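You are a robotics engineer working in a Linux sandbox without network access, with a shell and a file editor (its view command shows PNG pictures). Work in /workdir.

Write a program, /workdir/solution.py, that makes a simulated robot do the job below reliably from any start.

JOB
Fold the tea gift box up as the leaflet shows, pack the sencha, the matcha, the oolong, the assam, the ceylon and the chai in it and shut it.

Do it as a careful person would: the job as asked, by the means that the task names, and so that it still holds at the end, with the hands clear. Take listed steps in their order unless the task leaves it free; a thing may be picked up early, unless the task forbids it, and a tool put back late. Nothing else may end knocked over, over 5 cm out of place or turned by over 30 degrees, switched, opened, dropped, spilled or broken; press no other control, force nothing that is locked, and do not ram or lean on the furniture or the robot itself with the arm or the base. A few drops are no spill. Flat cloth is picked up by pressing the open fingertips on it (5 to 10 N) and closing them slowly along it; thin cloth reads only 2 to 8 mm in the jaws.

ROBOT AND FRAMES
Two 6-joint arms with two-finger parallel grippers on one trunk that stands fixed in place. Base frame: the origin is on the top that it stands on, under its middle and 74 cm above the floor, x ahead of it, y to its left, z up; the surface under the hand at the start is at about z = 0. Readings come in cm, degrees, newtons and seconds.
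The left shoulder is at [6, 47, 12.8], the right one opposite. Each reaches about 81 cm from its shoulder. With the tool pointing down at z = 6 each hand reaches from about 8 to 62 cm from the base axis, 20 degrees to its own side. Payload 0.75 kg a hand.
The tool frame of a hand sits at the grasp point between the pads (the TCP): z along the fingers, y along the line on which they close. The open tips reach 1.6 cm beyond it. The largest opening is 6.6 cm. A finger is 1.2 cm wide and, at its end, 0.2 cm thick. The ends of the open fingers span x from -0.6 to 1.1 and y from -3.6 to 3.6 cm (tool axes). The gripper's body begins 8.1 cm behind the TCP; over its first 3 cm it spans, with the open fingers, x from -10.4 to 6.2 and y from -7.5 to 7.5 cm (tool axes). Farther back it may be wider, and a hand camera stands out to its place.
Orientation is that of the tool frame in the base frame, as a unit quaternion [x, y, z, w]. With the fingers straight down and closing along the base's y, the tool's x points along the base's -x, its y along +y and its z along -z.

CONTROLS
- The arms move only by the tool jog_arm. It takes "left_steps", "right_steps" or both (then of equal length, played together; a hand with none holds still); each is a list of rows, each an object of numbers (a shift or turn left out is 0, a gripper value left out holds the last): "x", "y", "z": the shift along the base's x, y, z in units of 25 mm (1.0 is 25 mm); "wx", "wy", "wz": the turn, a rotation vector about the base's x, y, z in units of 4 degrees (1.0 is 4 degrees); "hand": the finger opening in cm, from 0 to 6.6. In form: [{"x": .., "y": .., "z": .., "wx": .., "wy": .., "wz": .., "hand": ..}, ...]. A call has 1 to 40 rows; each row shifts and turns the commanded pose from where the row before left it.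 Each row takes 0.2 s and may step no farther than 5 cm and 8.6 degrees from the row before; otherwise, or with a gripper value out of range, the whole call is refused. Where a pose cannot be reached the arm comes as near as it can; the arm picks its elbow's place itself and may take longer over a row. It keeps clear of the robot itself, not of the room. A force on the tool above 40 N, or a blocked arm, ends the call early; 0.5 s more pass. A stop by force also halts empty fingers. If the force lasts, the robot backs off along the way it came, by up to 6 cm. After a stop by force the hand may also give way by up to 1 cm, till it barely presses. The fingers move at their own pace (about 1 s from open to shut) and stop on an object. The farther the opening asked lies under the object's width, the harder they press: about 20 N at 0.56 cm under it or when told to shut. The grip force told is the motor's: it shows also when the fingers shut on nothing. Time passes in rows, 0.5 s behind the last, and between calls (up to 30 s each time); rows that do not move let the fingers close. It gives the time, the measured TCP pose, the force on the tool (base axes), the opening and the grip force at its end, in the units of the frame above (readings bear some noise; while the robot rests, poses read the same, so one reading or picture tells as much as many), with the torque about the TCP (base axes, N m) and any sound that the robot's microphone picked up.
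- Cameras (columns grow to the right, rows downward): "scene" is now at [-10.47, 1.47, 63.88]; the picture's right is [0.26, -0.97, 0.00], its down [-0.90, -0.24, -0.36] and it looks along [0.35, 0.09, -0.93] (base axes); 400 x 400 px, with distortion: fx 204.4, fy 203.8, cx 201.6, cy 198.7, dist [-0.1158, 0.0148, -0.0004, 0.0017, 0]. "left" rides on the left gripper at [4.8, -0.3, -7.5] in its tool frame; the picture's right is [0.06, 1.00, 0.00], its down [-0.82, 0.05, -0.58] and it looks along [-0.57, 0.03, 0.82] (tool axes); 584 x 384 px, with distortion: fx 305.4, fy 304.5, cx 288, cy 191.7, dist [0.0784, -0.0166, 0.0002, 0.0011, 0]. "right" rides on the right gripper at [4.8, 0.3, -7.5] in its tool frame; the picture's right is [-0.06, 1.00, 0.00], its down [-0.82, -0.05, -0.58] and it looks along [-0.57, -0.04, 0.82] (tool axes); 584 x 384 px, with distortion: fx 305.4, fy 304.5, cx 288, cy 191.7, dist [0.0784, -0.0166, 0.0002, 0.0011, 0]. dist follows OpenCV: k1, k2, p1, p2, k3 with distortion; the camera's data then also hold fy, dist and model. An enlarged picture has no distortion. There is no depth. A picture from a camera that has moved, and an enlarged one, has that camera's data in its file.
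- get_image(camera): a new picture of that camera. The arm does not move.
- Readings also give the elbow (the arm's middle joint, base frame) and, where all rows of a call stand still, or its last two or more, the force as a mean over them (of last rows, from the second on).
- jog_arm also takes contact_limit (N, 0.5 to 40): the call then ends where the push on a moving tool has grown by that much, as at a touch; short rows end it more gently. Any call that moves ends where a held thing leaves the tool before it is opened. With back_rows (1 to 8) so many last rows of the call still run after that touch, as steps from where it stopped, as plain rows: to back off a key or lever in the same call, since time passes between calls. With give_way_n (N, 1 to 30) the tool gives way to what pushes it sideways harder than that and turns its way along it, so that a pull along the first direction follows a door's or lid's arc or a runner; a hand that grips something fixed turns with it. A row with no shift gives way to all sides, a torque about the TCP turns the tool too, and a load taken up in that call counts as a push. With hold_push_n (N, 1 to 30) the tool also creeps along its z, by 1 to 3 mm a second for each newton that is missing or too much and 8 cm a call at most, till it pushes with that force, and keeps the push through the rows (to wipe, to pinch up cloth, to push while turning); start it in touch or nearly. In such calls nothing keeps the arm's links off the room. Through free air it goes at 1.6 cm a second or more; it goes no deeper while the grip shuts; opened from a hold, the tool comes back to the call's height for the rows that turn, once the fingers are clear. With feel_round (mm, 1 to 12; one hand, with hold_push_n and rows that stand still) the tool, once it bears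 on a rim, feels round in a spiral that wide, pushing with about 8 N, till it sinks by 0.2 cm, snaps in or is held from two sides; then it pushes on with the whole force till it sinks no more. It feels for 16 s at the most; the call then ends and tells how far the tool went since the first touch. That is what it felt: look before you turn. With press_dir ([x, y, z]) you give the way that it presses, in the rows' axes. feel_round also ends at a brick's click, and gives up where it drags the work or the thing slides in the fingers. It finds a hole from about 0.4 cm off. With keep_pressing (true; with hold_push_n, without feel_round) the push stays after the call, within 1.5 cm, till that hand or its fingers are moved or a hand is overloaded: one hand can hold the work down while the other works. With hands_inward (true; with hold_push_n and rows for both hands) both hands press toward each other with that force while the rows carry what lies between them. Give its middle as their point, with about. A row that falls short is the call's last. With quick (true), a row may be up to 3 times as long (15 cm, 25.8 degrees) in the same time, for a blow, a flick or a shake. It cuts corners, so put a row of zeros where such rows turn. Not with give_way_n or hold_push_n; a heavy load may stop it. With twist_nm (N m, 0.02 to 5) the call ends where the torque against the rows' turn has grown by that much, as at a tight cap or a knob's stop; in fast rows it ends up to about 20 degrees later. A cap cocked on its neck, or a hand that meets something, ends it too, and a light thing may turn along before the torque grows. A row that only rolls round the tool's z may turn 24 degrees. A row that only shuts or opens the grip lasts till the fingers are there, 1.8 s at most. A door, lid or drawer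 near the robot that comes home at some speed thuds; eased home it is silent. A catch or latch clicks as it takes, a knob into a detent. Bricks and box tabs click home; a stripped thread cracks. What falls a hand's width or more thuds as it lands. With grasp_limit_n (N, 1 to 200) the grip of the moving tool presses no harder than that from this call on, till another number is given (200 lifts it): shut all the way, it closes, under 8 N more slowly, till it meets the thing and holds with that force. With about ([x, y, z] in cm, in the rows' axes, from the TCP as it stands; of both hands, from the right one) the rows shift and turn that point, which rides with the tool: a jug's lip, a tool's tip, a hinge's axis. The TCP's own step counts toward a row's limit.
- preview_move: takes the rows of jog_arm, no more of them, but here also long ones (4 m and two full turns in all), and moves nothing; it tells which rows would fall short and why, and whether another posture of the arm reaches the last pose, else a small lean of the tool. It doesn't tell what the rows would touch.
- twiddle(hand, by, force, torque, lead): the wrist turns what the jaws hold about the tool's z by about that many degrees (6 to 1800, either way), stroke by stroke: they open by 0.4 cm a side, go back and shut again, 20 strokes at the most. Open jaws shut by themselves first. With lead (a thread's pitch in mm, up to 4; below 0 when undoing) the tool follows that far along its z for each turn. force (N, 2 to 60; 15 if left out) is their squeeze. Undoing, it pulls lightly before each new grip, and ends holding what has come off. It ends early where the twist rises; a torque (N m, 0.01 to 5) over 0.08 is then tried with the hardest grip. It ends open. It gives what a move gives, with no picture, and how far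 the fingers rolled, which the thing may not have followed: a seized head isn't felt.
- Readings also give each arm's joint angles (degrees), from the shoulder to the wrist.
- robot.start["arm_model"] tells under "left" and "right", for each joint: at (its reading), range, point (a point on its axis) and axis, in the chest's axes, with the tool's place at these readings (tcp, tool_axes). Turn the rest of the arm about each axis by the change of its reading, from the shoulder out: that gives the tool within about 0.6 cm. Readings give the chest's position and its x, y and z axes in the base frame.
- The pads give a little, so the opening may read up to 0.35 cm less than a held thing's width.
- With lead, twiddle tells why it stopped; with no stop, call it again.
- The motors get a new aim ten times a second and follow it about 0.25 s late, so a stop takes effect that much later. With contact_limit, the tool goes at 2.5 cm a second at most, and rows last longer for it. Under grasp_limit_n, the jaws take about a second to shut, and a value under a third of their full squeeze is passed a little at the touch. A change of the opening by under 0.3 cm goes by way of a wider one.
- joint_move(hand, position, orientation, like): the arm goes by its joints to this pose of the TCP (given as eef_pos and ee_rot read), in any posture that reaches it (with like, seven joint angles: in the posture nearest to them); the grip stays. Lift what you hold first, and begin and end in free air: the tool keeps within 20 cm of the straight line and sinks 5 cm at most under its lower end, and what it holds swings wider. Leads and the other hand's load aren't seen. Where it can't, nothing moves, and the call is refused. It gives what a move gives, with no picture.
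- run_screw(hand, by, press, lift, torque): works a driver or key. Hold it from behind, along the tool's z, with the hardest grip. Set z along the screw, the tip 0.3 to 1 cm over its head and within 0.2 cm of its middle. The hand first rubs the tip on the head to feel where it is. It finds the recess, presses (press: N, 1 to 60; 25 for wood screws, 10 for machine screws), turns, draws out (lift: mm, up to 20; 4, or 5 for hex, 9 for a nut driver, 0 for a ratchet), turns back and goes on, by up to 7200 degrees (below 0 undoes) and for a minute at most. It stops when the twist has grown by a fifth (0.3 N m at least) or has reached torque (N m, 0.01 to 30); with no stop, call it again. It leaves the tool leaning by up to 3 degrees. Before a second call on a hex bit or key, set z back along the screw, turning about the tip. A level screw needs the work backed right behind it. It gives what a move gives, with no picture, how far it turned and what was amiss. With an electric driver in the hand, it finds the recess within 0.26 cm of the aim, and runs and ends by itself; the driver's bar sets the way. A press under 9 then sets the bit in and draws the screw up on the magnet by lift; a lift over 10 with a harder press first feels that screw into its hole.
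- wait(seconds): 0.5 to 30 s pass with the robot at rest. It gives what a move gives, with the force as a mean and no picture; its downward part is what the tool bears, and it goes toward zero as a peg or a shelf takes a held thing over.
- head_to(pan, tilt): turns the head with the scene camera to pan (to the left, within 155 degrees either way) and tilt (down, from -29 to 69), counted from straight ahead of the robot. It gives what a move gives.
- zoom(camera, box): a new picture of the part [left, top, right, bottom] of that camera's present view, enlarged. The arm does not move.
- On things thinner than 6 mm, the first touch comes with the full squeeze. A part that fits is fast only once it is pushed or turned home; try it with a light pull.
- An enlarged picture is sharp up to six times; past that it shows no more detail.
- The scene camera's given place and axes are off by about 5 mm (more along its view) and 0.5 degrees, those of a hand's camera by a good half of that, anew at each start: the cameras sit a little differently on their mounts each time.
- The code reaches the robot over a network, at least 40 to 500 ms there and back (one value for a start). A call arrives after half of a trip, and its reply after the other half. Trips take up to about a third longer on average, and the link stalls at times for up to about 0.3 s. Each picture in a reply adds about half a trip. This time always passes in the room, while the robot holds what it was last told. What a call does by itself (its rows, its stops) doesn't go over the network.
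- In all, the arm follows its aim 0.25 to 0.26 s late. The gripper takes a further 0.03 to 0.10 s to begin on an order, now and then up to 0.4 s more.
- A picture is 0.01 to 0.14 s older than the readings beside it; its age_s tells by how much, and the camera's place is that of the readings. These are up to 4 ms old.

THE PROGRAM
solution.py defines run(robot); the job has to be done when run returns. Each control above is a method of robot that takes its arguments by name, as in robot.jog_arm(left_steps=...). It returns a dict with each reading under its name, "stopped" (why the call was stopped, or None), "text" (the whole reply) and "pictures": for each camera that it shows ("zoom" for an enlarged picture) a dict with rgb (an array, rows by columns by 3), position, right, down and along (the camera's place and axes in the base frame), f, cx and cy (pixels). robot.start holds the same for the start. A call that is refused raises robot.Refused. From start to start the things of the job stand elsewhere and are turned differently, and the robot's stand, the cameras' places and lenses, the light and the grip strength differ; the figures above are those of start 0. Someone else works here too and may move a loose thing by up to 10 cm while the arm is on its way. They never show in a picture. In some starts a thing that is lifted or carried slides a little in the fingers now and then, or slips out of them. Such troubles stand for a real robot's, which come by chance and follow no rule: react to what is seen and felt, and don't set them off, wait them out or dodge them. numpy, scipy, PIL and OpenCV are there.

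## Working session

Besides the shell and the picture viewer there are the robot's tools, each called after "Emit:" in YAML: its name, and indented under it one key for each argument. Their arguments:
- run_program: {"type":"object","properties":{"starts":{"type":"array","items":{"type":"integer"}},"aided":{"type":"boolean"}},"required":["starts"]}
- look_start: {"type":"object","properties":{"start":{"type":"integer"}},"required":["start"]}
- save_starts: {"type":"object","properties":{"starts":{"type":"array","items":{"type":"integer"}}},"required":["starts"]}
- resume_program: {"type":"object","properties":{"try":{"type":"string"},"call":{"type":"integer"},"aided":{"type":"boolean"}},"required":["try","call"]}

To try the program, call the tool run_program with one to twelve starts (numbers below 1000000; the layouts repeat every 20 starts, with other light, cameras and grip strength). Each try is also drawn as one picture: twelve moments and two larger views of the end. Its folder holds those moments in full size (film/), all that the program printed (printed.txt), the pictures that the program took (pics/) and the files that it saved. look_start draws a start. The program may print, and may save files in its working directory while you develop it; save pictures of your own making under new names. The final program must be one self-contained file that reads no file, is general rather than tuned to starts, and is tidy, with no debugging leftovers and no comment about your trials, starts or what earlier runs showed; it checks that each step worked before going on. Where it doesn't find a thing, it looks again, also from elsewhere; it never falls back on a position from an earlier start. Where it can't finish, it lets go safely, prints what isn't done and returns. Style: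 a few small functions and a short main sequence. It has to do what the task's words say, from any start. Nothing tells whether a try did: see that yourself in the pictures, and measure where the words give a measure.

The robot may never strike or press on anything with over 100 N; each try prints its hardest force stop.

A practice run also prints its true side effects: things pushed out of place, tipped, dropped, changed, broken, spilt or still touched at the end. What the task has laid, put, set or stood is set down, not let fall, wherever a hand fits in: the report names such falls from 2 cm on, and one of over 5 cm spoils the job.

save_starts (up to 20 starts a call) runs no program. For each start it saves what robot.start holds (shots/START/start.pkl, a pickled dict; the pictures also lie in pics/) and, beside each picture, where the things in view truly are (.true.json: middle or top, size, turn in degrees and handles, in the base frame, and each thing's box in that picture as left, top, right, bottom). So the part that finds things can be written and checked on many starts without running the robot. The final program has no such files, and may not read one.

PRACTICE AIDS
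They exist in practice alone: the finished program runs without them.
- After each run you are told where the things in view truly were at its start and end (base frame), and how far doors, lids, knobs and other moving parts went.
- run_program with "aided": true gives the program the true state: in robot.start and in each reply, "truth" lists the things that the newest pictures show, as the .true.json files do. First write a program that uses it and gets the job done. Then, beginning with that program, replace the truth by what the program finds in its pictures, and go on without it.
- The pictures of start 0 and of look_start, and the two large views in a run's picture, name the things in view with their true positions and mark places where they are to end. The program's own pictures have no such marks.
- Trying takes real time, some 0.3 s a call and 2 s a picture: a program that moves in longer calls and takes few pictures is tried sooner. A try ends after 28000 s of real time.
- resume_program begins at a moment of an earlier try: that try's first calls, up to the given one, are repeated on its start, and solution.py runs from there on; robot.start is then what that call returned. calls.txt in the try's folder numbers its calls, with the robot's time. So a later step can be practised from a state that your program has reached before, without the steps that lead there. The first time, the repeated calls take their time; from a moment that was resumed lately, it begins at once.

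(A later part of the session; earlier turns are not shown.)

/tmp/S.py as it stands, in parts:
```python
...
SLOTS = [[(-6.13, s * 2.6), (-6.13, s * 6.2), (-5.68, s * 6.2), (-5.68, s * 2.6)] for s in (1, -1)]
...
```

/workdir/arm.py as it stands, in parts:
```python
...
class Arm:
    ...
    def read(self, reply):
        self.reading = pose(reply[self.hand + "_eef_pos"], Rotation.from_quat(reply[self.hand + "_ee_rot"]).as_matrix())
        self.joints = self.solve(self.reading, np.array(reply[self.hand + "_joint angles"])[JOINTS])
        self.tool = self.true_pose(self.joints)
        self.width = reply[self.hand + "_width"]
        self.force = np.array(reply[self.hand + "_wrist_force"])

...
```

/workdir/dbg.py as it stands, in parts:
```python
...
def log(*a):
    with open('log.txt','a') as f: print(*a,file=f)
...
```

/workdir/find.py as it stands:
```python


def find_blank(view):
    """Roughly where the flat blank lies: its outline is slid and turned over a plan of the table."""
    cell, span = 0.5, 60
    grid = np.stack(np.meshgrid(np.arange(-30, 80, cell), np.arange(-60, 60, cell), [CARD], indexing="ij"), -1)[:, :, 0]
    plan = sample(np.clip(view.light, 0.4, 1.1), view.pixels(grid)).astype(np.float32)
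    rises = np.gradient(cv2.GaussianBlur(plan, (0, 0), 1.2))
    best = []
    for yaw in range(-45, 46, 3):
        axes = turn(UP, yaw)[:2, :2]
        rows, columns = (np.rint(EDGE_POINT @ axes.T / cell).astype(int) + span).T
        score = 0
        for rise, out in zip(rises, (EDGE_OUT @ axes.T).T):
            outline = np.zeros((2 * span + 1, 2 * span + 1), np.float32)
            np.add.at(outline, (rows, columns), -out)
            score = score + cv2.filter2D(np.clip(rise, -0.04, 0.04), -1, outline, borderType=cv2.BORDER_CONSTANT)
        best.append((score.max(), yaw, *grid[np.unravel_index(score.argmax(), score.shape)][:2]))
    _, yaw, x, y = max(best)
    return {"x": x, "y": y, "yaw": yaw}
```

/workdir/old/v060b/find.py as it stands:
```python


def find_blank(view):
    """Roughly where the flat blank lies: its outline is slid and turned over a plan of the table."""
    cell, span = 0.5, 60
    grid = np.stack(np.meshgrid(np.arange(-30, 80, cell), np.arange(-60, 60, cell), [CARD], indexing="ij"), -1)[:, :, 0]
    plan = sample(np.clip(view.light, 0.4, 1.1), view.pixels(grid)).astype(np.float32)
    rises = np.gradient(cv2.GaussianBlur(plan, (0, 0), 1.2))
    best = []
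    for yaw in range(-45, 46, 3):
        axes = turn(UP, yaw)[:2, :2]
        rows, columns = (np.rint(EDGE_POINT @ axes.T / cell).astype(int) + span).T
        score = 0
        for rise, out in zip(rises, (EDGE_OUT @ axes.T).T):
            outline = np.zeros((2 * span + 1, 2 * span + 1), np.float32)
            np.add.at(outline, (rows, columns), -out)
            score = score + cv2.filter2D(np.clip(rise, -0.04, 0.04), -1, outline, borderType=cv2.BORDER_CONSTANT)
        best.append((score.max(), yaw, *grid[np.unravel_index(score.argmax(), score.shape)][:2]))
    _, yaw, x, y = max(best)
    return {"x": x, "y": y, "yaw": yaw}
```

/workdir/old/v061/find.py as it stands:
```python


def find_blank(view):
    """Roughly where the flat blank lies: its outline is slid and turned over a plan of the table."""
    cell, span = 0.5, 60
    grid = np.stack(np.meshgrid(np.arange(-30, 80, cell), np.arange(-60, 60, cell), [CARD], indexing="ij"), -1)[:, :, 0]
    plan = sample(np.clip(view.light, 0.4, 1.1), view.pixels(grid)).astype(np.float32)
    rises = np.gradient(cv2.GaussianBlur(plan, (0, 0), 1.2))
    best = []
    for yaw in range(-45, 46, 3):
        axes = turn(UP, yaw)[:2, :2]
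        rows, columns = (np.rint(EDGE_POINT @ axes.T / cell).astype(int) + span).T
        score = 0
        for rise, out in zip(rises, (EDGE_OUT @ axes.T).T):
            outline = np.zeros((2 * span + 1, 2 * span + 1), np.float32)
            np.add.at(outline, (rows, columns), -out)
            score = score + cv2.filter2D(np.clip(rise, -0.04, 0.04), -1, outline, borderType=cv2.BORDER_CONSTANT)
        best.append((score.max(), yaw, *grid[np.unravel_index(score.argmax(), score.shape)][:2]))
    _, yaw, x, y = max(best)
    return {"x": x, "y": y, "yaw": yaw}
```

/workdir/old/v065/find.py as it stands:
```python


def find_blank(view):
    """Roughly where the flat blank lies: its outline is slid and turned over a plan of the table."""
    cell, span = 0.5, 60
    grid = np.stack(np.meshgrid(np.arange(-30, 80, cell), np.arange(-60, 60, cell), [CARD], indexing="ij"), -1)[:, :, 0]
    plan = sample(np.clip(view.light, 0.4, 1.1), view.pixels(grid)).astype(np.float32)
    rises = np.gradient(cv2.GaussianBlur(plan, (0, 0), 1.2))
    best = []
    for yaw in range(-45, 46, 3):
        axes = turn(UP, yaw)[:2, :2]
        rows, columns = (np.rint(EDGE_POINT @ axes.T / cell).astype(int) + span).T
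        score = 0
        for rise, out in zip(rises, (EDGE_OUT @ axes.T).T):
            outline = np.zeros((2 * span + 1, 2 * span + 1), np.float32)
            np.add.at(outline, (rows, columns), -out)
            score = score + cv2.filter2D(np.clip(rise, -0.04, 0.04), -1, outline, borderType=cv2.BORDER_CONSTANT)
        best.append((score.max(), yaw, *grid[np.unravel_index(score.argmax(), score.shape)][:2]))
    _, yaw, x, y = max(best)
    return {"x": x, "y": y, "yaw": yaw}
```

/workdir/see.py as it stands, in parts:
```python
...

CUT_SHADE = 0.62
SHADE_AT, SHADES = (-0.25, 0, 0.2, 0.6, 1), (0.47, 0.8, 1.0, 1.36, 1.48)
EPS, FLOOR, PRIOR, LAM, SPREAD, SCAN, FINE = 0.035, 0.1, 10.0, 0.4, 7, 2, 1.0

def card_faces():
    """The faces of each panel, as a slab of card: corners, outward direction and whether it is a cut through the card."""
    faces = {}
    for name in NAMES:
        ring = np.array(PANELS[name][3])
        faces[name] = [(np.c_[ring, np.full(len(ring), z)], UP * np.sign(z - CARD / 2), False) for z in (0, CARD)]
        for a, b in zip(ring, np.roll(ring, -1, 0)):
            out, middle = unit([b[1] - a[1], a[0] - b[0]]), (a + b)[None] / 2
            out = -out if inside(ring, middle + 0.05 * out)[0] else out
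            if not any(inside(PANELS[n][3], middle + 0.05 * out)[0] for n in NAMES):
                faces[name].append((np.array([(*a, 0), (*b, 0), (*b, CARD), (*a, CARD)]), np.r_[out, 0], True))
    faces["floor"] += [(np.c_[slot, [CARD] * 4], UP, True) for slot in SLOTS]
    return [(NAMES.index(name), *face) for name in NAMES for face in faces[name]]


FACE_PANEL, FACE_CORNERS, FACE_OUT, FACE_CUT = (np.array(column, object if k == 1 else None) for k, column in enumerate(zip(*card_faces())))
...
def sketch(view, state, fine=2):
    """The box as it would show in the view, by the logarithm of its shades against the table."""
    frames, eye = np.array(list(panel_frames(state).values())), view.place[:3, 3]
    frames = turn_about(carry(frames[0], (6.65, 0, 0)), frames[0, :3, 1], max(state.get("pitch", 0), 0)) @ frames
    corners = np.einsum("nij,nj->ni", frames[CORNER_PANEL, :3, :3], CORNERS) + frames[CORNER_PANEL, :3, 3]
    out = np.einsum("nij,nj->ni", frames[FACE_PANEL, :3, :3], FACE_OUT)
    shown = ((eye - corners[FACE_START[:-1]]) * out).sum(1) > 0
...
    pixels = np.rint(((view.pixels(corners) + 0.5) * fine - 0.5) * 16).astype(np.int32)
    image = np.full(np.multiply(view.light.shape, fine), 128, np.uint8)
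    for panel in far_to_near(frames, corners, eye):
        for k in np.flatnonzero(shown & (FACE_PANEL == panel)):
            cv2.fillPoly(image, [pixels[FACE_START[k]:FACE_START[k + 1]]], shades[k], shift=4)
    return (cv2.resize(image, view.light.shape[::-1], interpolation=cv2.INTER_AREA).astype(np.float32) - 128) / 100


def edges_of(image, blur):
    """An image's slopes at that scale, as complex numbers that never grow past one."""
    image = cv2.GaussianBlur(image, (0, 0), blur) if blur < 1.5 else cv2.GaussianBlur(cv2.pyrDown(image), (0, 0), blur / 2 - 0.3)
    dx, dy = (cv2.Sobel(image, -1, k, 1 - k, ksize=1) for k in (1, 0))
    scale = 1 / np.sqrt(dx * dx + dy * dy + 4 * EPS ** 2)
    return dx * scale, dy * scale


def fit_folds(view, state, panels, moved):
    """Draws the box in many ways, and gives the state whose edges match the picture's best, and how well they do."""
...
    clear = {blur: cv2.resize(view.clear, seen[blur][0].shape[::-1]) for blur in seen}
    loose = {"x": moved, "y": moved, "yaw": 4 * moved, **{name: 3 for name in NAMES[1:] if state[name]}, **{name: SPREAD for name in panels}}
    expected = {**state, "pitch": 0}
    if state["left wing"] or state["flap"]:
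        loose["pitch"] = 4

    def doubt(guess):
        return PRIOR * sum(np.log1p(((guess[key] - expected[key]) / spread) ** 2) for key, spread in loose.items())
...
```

```bash
cd /workdir; python3 - <<'E'
s=open('see.py').read()
s=s.replace("CUT_SHADE = 0.62\nSHADE_AT, SHADES = (-0.25, 0, 0.2, 0.6, 1), (0.47, 0.8, 1.0, 1.36, 1.48)","SHADE_AT = (-0.25, 0, 0.2, 0.6, 1)\nLUM, HUE = np.array([-0.5, -0.2, 0, 0.31, 0.39, -0.45]), np.array([-0.08, 0, 0.06, 0.13, 0.18, -0.25])\nA, B = 0.3, 1.6")
s=s.replace("shades = 128 + 100 * np.log(np.where(FACE_CUT, CUT_SHADE, np.interp(out @ (0.25, 0, 1), SHADE_AT, SHADES)))","T = A * LUM + B * HUE\n    shades = 128 + 100 * np.where(FACE_CUT, T[-1], np.interp(out @ (0.25, 0, 1), SHADE_AT, T[:-1]))")
s=s.replace("""    seen = {blur: edges_of(np.log(view.light + FLOOR), blur - 0.3) for blur in (2.5, FINE)}""","""    rgb = np.log(cv2.GaussianBlur(view.rgb.astype(np.float32), (0, 0), 0.7) + 6)
    tone = A * rgb[..., 1] + B * (rgb[..., 2] - rgb[..., 0])
    seen = {blur: edges_of(tone, blur - 0.3) for blur in (2.5, FINE)}""")
s=s.replace("""UP, True) for slot in SLOTS]""","""UP, True) for slot in SLOTS]""")
open('see.py','w').write(s)
E
export OMP_NUM_THREADS=1 OPENBLAS_NUM_THREADS=1; P='^(LS,LFE,LBE|flap,back|RW,back|LW,back|front,rim r)'; export MB=0
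python3 ev.py '06[13]_start*' "$P" 2 'A=0.3;B=1.6'; python3 ev.py '06[13]_start*' "$P" 2 'A=0;B=2.2';  python3 ev.py '06[13]_start*' "$P" 2 'A=0.3;B=1.6;EPS=0.06'
```

```text
LS,LFE,LBE fold_side     n13 q0.68-0.74 x -0.04±0.05 y -0.02±0.04 yaw 0.1±0.4 LS -0.1±0.4 [LFE -17/-15/-12/-11/-10] LBE 0.6±0.5
front,rim roll_front     n12 q0.57-0.75 x -0.04±0.25 y -0.03±0.09 yaw -0.2±0.5 front 0.0±3.8 rim 1.4±4.4 [rim 40/40/40/40/40]
RW,back fold_wing        n11 q0.66-0.83 x 0.01±0.08 y -0.01±0.05 yaw 0.0±0.6 RW 2.8±0.9 back -0.4±0.8
flap,back fold_flap      n9 q0.74-0.84 x -0.09±0.07 y -0.04±0.10 yaw 0.1±0.5 flap 1.3±0.0 [flap 61/71/75/76/77] back 0.2±0.8
LW,back fold_wing        n9 q0.66-0.83 x 0.09±0.07 y 0.03±0.07 yaw -0.4±0.7 LW -0.3±1.9 back -1.8±2.6
front,rim raise_front    n7 q0.71-0.80 x -0.01±0.07 y -0.08±0.07 yaw 0.2±0.5 [front 42/44/44/44/48] [rim 36/36/38/38/39]
bad 4 of 61 time 1.1845560542872695
LS,LFE,LBE fold_side     n13 q0.63-0.71 x -0.07±0.04 y -0.03±0.04 yaw 0.1±0.4 LS 0.0±0.5 [LFE -17/-15/-12/-11/-10] LBE 0.4±0.6
front,rim roll_front     n12 q0.54-0.76 x -0.04±0.25 y -0.03±0.09 yaw -0.2±0.5 front 0.6±2.1 rim 1.4±4.2 [rim 40/40/40/40/40]
RW,back fold_wing        n11 q0.62-0.83 x 0.05±0.09 y -0.04±0.03 yaw 0.3±0.7 RW 2.7±1.6 back -0.4±0.9
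flap,back fold_flap      n9 q0.65-0.85 x -0.07±0.10 y -0.04±0.08 yaw -0.2±0.4 flap 3.3±0.0 [flap 68/73/76/76/79] back 0.6±2.1
LW,back fold_wing        n9 q0.68-0.83 x 0.10±0.10 y -0.02±0.06 yaw 0.3±0.6 LW 0.0±1.6 back -1.8±2.7
front,rim raise_front    n7 q0.71-0.82 x -0.07±0.04 y -0.18±0.06 yaw 0.2±0.3 [front 42/42/43/44/48] [rim 36/36/36/38/39]
bad 3 of 61 time 1.2370810586898053
LS,LFE,LBE fold_side     n13 q0.67-0.74 x -0.06±0.03 y -0.02±0.05 yaw -0.0±0.4 LS -0.1±0.4 [LFE -17/-15/-12/-11/-10] LBE 0.4±0.4
front,rim roll_front     n12 q0.57-0.76 x -0.04±0.25 y -0.03±0.09 yaw 0.0±0.5 front 0.0±3.8 rim 1.4±4.3 [rim 39/39/39/39/39]
RW,back fold_wing        n11 q0.65-0.82 x 0.02±0.07 y -0.02±0.06 yaw 0.1±0.6 RW 2.8±0.9 back -0.6±0.5
flap,back fold_flap      n9 q0.73-0.83 x -0.06±0.10 y -0.04±0.10 yaw 0.1±0.5 flap 1.3±0.0 [flap 63/71/76/76/77] back 0.2±1.0
LW,back fold_wing        n9 q0.68-0.83 x 0.06±0.04 y 0.02±0.05 yaw -0.4±0.6 LW -0.2±1.3 back -1.8±1.7
front,rim raise_front    n7 q0.67-0.78 x -0.01±0.09 y -0.08±0.07 yaw 0.2±0.5 [front 42/44/44/44/48] [rim 36/36/37/38/39]
bad 3 of 61 time 1.1874045700323386
```

```bash
cd /workdir; export OMP_NUM_THREADS=1 OPENBLAS_NUM_THREADS=1; sed -i 's/= 0.035, 0.1, 10.0/= 0.055, 0.1, 10.0/' see.py; MB=60 python3 ev.py '06[13]_start*' '^(?!back tin|LS fold|RS fold)' 1
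```

```text
LBE lift_ear             n24 q0.60-0.69 x -0.05±0.06 y -0.03±0.06 yaw 0.2±0.5 LBE -0.2±1.4
LS,LBE lift_ear          n23 q0.60-0.71 x -0.04±0.05 y -0.02±0.06 yaw -0.0±0.4 LS -2.0±0.9 LBE -0.4±1.1
LBE,LS straighten_ear    n23 q0.62-0.71 x -0.04±0.06 y -0.00±0.08 yaw 0.1±0.3 LBE 0.0±1.0 LS -1.3±1.3
LS,LFE,LBE fold_side     n23 q0.65-0.74 x -0.03±0.05 y -0.03±0.05 yaw -0.1±0.3 LS 0.0±0.4 [LFE -22/-16/-12/-11/-8] LBE 0.4±0.4
 seesaw                  n23 q0.68-0.81 x -0.02±0.08 y -0.13±0.07 yaw 0.0±0.4
RS seesaw                n46 q0.63-0.79 x -0.03±0.06 y -0.09±0.07 yaw 0.0±0.3 RS -1.6±1.6
RS,RFE,RBE fold_side     n23 q0.73-0.82 x -0.03±0.06 y -0.08±0.06 yaw 0.1±0.4 RS 1.2±0.8 [RFE -8/-6/-4/-4/1] RBE 0.0±0.5
RS,RFE fold_front_ear    n28 q0.74-0.81 x -0.05±0.06 y -0.07±0.08 yaw 0.0±0.4 [RS 79/80/81/82/82] [RFE -8/-5/-5/-4/81]
RFE,RS fold_front_ear    n23 q0.73-0.80 x -0.08±0.07 y -0.04±0.08 yaw 0.0±0.4 [RFE 77/78/79/81/86] [RS 78/80/81/82/83]
LS,LFE fold_front_ear    n21 q0.59-0.78 x -0.04±0.06 y -0.05±0.06 yaw 0.2±0.4 [LS 78/80/81/82/83] [LFE -18/-14/-10/-10/-7]
LFE,LS fold_front_ear    n21 q0.69-0.80 x -0.05±0.09 y -0.09±0.08 yaw 0.2±0.4 [LFE 80/81/81/82/82] [LS 80/81/82/83/84]
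front,rim raise_front    n17 q0.67-0.79 x 0.01±0.08 y -0.09±0.08 yaw 0.2±0.5 [front 38/43/44/44/48] [rim 35/37/38/38/40]
front,rim roll_front     n21 q0.57-0.76 x -0.02±0.22 y -0.02±0.09 yaw -0.0±0.5 front 0.9±3.1 rim 0.1±3.8 [rim 38/38/39/40/40]
 lock_front              n21 q0.65-0.77 x 0.08±0.08 y 0.04±0.11 yaw -0.2±0.4
front,rim,inner lock_front n21 q0.77-0.85 x 0.04±0.07 y -0.08±0.07 yaw 0.2±0.4 front 0.4±0.7 [front 88/89/90/90/90] rim -6.1±5.7 inner 12.6±4.0 [inner 106/106/106/106/106]
RBE sweep_back_ear       n24 q0.70-0.82 x -0.04±0.14 y -0.07±0.08 yaw 0.1±0.4 [RBE -23/88/92/92/93]
LBE sweep_back_ear       n21 q0.65-0.83 x -0.07±0.15 y -0.05±0.07 yaw -0.0±0.4 LBE -0.5±1.8
back,lid raise_back      n23 q0.60-0.83 x 0.00±0.09 y -0.04±0.06 yaw 0.1±0.5 back -0.9±5.7 [back 36/36/37/38/39] lid -0.1±7.6
flap,back fold_flap      n20 q0.66-0.83 x -0.06±0.13 y -0.04±0.10 yaw -0.1±0.4 flap 1.3±0.0 [flap 58/64/73/76/118] back 0.1±2.4
RW,back fold_wing        n20 q0.65-0.82 x 0.01±0.07 y 0.01±0.07 yaw 0.1±0.5 RW 2.7±0.8 back -0.5±0.5
LW,back fold_wing        n21 q0.50-0.84 x 0.06±0.12 y -0.02±0.11 yaw -0.2±0.7 LW -0.1±1.6 back -1.7±1.8 [back 2/2/2/2/2]
back fold_wing           n20 q0.49-0.83 x 0.05±0.15 y 0.01±0.10 yaw 0.0±0.5 back -1.0±2.6 [back 2/2/2/2/2]
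back pick_tin            n8 q0.68-0.81 x -0.08±0.10 y -0.06±0.04 yaw 0.3±0.3 back -0.8±0.9 [back 18/18/18/18/18]
front,rim BO             n5 q0.70-0.80 x -0.02±0.05 y -0.13±0.11 yaw -0.2±0.5 front 2.2±0.9 [front 48/48/48/48/48] rim -4.0±1.0 [rim 0/0/0/0/0]
lid,back,flap shut_lid   n46 q0.39-0.76 x -0.01±0.33 y -0.03±0.28 yaw 0.0±0.4 lid 37.0±35.6 [lid 86/86/88/90/91] back 84.6±15.5 [back 4/13/91/92/122] flap 33.1±19.9 [flap 77/77/77/77/77]
RFE,RS BO                n7 q0.77-0.81 x -0.04±0.04 y -0.09±0.06 yaw 0.1±0.4 [RFE -5/-4/-4/-4/-3] [RS 78/80/80/80/81]
LBE BO                   n9 q0.72-0.83 x -0.09±0.04 y 0.05±0.05 yaw -0.0±0.3 LBE -0.7±1.2 [LBE 2/2/2/2/2]
LS,LBE BO                n3 q0.78-0.80 x -0.14±0.07 y 0.06±0.02 yaw -0.0±0.3 LS -0.1±0.0 [LS -6/-5/-4/-3/-2] LBE 1.3±1.5 [LBE 2/2/2/2/2]
back BO                  n1 q0.78-0.78 x -0.00±0.00 y -0.07±0.00 yaw 1.0±0.0 back -2.1±0.0
  BAD 14 061_start1 102 front,rim roll_front q0.58 x=13.5/14.0 rim=46.7/37.4 pitch 0
  BAD 16 061_start1 116 front,rim,inner lock_front q0.81 inner=104.0/91.8 pitch 0
  BAD 22 061_start1 169 LW,back fold_wing q0.50 x=13.0/12.5 pitch 3
  BAD 23 061_start1 171 back fold_wing q0.49 x=13.1/12.5 pitch 2
  BAD 41 061_start10 118 front,rim roll_front q0.69 front=40.0/51.0 pitch 0
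  BAD 51 061_start10 290 lid,back,flap shut_lid q0.76 lid=90.0/49.4 flap=90.0/24.1 pitch 0
  BAD 52 061_start10 308 lid,back,flap shut_lid q0.73 lid=90.0/51.0 flap=107.0/27.0 pitch 0
  BAD 53 061_start10 326 lid,back,flap shut_lid q0.74 lid=90.0/51.0 flap=93.0/27.2 pitch 0
  BAD 69 061_start12 114 front,rim,inner lock_front q0.81 rim=72.0/88.6 pitch 0
  BAD 78 061_start12 273 lid,back,flap shut_lid q0.67 lid=91.5/49.2 flap=90.0/23.5 pitch -2
  BAD 79 061_start12 291 lid,back,flap shut_lid q0.73 flap=90.0/26.5 pitch -2
  BAD 80 061_start12 308 lid,back,flap shut_lid q0.72 lid=39.5/50.9 flap=90.0/26.6 pitch 0
  BAD 96 061_start14 114 front,rim,inner lock_front q0.85 inner=106.0/93.0 pitch 0
  BAD 121 061_start16 113 front,rim,inner lock_front q0.79 rim=78.0/86.8 pitch 0
  BAD 129 061_start16 269 lid,back,flap shut_lid q0.70 lid=4.0/48.9 flap=90.0/26.8 pitch 0
  BAD 130 061_start16 286 lid,back,flap shut_lid q0.69 lid=-2.0/50.5 flap=90.0/29.2 pitch -1
  BAD 131 061_start16 304 lid,back,flap shut_lid q0.68 lid=1.0/50.5 flap=90.0/30.2 pitch 0
  BAD 147 061_start18 114 front,rim,inner lock_front q0.80 rim=79.0/87.6 inner=106.1/91.5 pitch 0
  BAD 155 061_start18 269 lid,back,flap shut_lid q0.68 lid=72.0/49.6 flap=88.0/25.4 pitch -4
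  BAD 156 061_start18 287 lid,back,flap shut_lid q0.63 lid=90.0/51.2 flap=73.0/28.1 pitch -4
  BAD 157 061_start18 303 lid,back,flap shut_lid q0.64 lid=93.0/51.2 flap=79.0/28.2 pitch -4
  BAD 181 061_start3 273 lid,back,flap shut_lid q0.60 lid=85.0/49.3 flap=71.0/24.7 pitch 0
  BAD 182 061_start3 291 lid,back,flap shut_lid q0.61 lid=90.0/50.9 flap=66.0/27.9 pitch 0
  BAD 183 061_start3 309 lid,back,flap shut_lid q0.60 lid=86.0/50.9 flap=66.0/28.1 pitch 0
  BAD 199 061_start4 114 front,rim,inner lock_front q0.82 rim=79.0/87.6 inner=107.0/91.5 pitch -2
  BAD 203 061_start4 139 LBE sweep_back_ear q0.70 x=13.7/14.2 pitch 0
  BAD 229 061_start5 115 front,rim,inner lock_front q0.84 rim=78.0/87.7 inner=110.0/91.3 pitch 0
  BAD 237 061_start5 275 lid,back,flap shut_lid q0.62 x=14.1/14.7 lid=87.0/49.0 flap=79.0/26.9 pitch 0
  BAD 238 061_start5 292 lid,back,flap shut_lid q0.62 x=14.1/14.6 lid=84.5/50.5 flap=85.0/29.5 pitch 0
  BAD 239 061_start5 308 lid,back,flap shut_lid q0.61 x=14.0/14.6 lid=85.5/50.6 flap=90.0/30.0 pitch 0
  BAD 281 061_start8 111 front,rim,inner lock_front q0.82 inner=106.0/92.4 pitch 0
  BAD 289 061_start8 268 lid,back,flap shut_lid q0.57 lid=87.0/49.4 flap=90.0/25.5 pitch 0
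  BAD 290 061_start8 285 lid,back,flap shut_lid q0.59 x=12.9/13.4 lid=87.0/51.0 flap=79.0/28.6 pitch 0
  BAD 291 061_start8 301 lid,back,flap shut_lid q0.59 lid=85.0/51.0 flap=90.0/29.0 pitch 0
  BAD 307 063_start0 114 front,rim,inner lock_front q0.82 inner=101.0/90.7 pitch 0
  BAD 315 063_start0 274 lid,back,flap shut_lid q0.64 x=12.4/12.9 flap=81.0/47.9 pitch 0
  BAD 331 063_start1 111 front,rim,inner lock_front q0.80 rim=73.0/88.1 inner=101.0/91.0 pitch 0
  BAD 339 063_start1 267 lid,back,flap shut_lid q0.53 x=12.4/12.8 lid=85.0/46.6 flap=70.0/61.8 pitch 0
  BAD 340 063_start1 287 lid,back,flap shut_lid q0.46 x=11.6/12.8 lid=87.0/47.5 pitch 1
  BAD 341 063_start1 307 lid,back,flap shut_lid q0.39 x=11.6/12.8 lid=89.0/47.3 flap=87.0/61.8 pitch 0
  BAD 359 063_start11 119 front,rim,inner lock_front q0.78 inner=102.8/90.4 pitch 0
  BAD 367 063_start11 286 lid,back,flap shut_lid q0.73 flap=90.0/59.0 pitch 0
  BAD 368 063_start11 306 lid,back,flap shut_lid q0.75 flap=90.0/59.0 pitch -2
  BAD 369 063_start11 326 lid,back,flap shut_lid q0.74 lid=36.0/48.2 flap=90.0/59.0 pitch 0
  BAD 383 063_start13 94 front,rim roll_front q0.57 x=14.3/15.1 pitch 0
  BAD 385 063_start13 110 front,rim,inner lock_front q0.81 inner=103.0/90.7 pitch 0
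  BAD 388 063_start13 134 back,lid raise_back q0.60 back=23.0/-0.1 lid=0.5/37.4 pitch -6
  BAD 406 063_start14 112 front,rim,inner lock_front q0.85 inner=103.0/90.7 pitch 0
  BAD 414 063_start14 280 lid,back,flap shut_lid q0.63 x=12.7/13.3 lid=85.5/47.4 flap=81.0/56.5 pitch 0
  BAD 415 063_start14 300 lid,back,flap shut_lid q0.60 lid=83.0/48.6 flap=83.0/57.0 pitch 0
  BAD 416 063_start14 320 lid,back,flap shut_lid q0.60 lid=81.0/48.3 flap=87.0/57.0 pitch 0
  BAD 444 063_start17 111 front,rim,inner lock_front q0.82 inner=103.2/92.6 pitch 0
  BAD 451 063_start17 162 back fold_wing q0.67 back=5.5/14.6 pitch -3
  BAD 452 063_start17 272 lid,back,flap shut_lid q0.41 y=11.3/13.1 lid=79.0/-2.4 back=97.0/12.4 pitch -3
  BAD 453 063_start17 292 lid,back,flap shut_lid q0.68 lid=90.0/-1.0 back=126.5/19.3 flap=90.0/77.5 pitch -3
  BAD 454 063_start17 312 lid,back,flap shut_lid q0.67 lid=91.0/-1.4 back=123.0/15.7 flap=90.0/77.5 pitch -2
  BAD 470 063_start19 116 front,rim,inner lock_front q0.84 rim=77.6/86.9 inner=105.7/92.1 pitch 0
  BAD 478 063_start19 278 lid,back,flap shut_lid q0.64 x=12.2/12.7 flap=82.0/60.0 pitch 0
  BAD 494 063_start2 110 front,rim,inner lock_front q0.79 rim=78.0/88.9 inner=105.4/90.2 pitch 0
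  BAD 502 063_start2 270 lid,back,flap shut_lid q0.52 flap=90.0/60.9 pitch 0
bad 73 of 586 time 1.077197192065138
```

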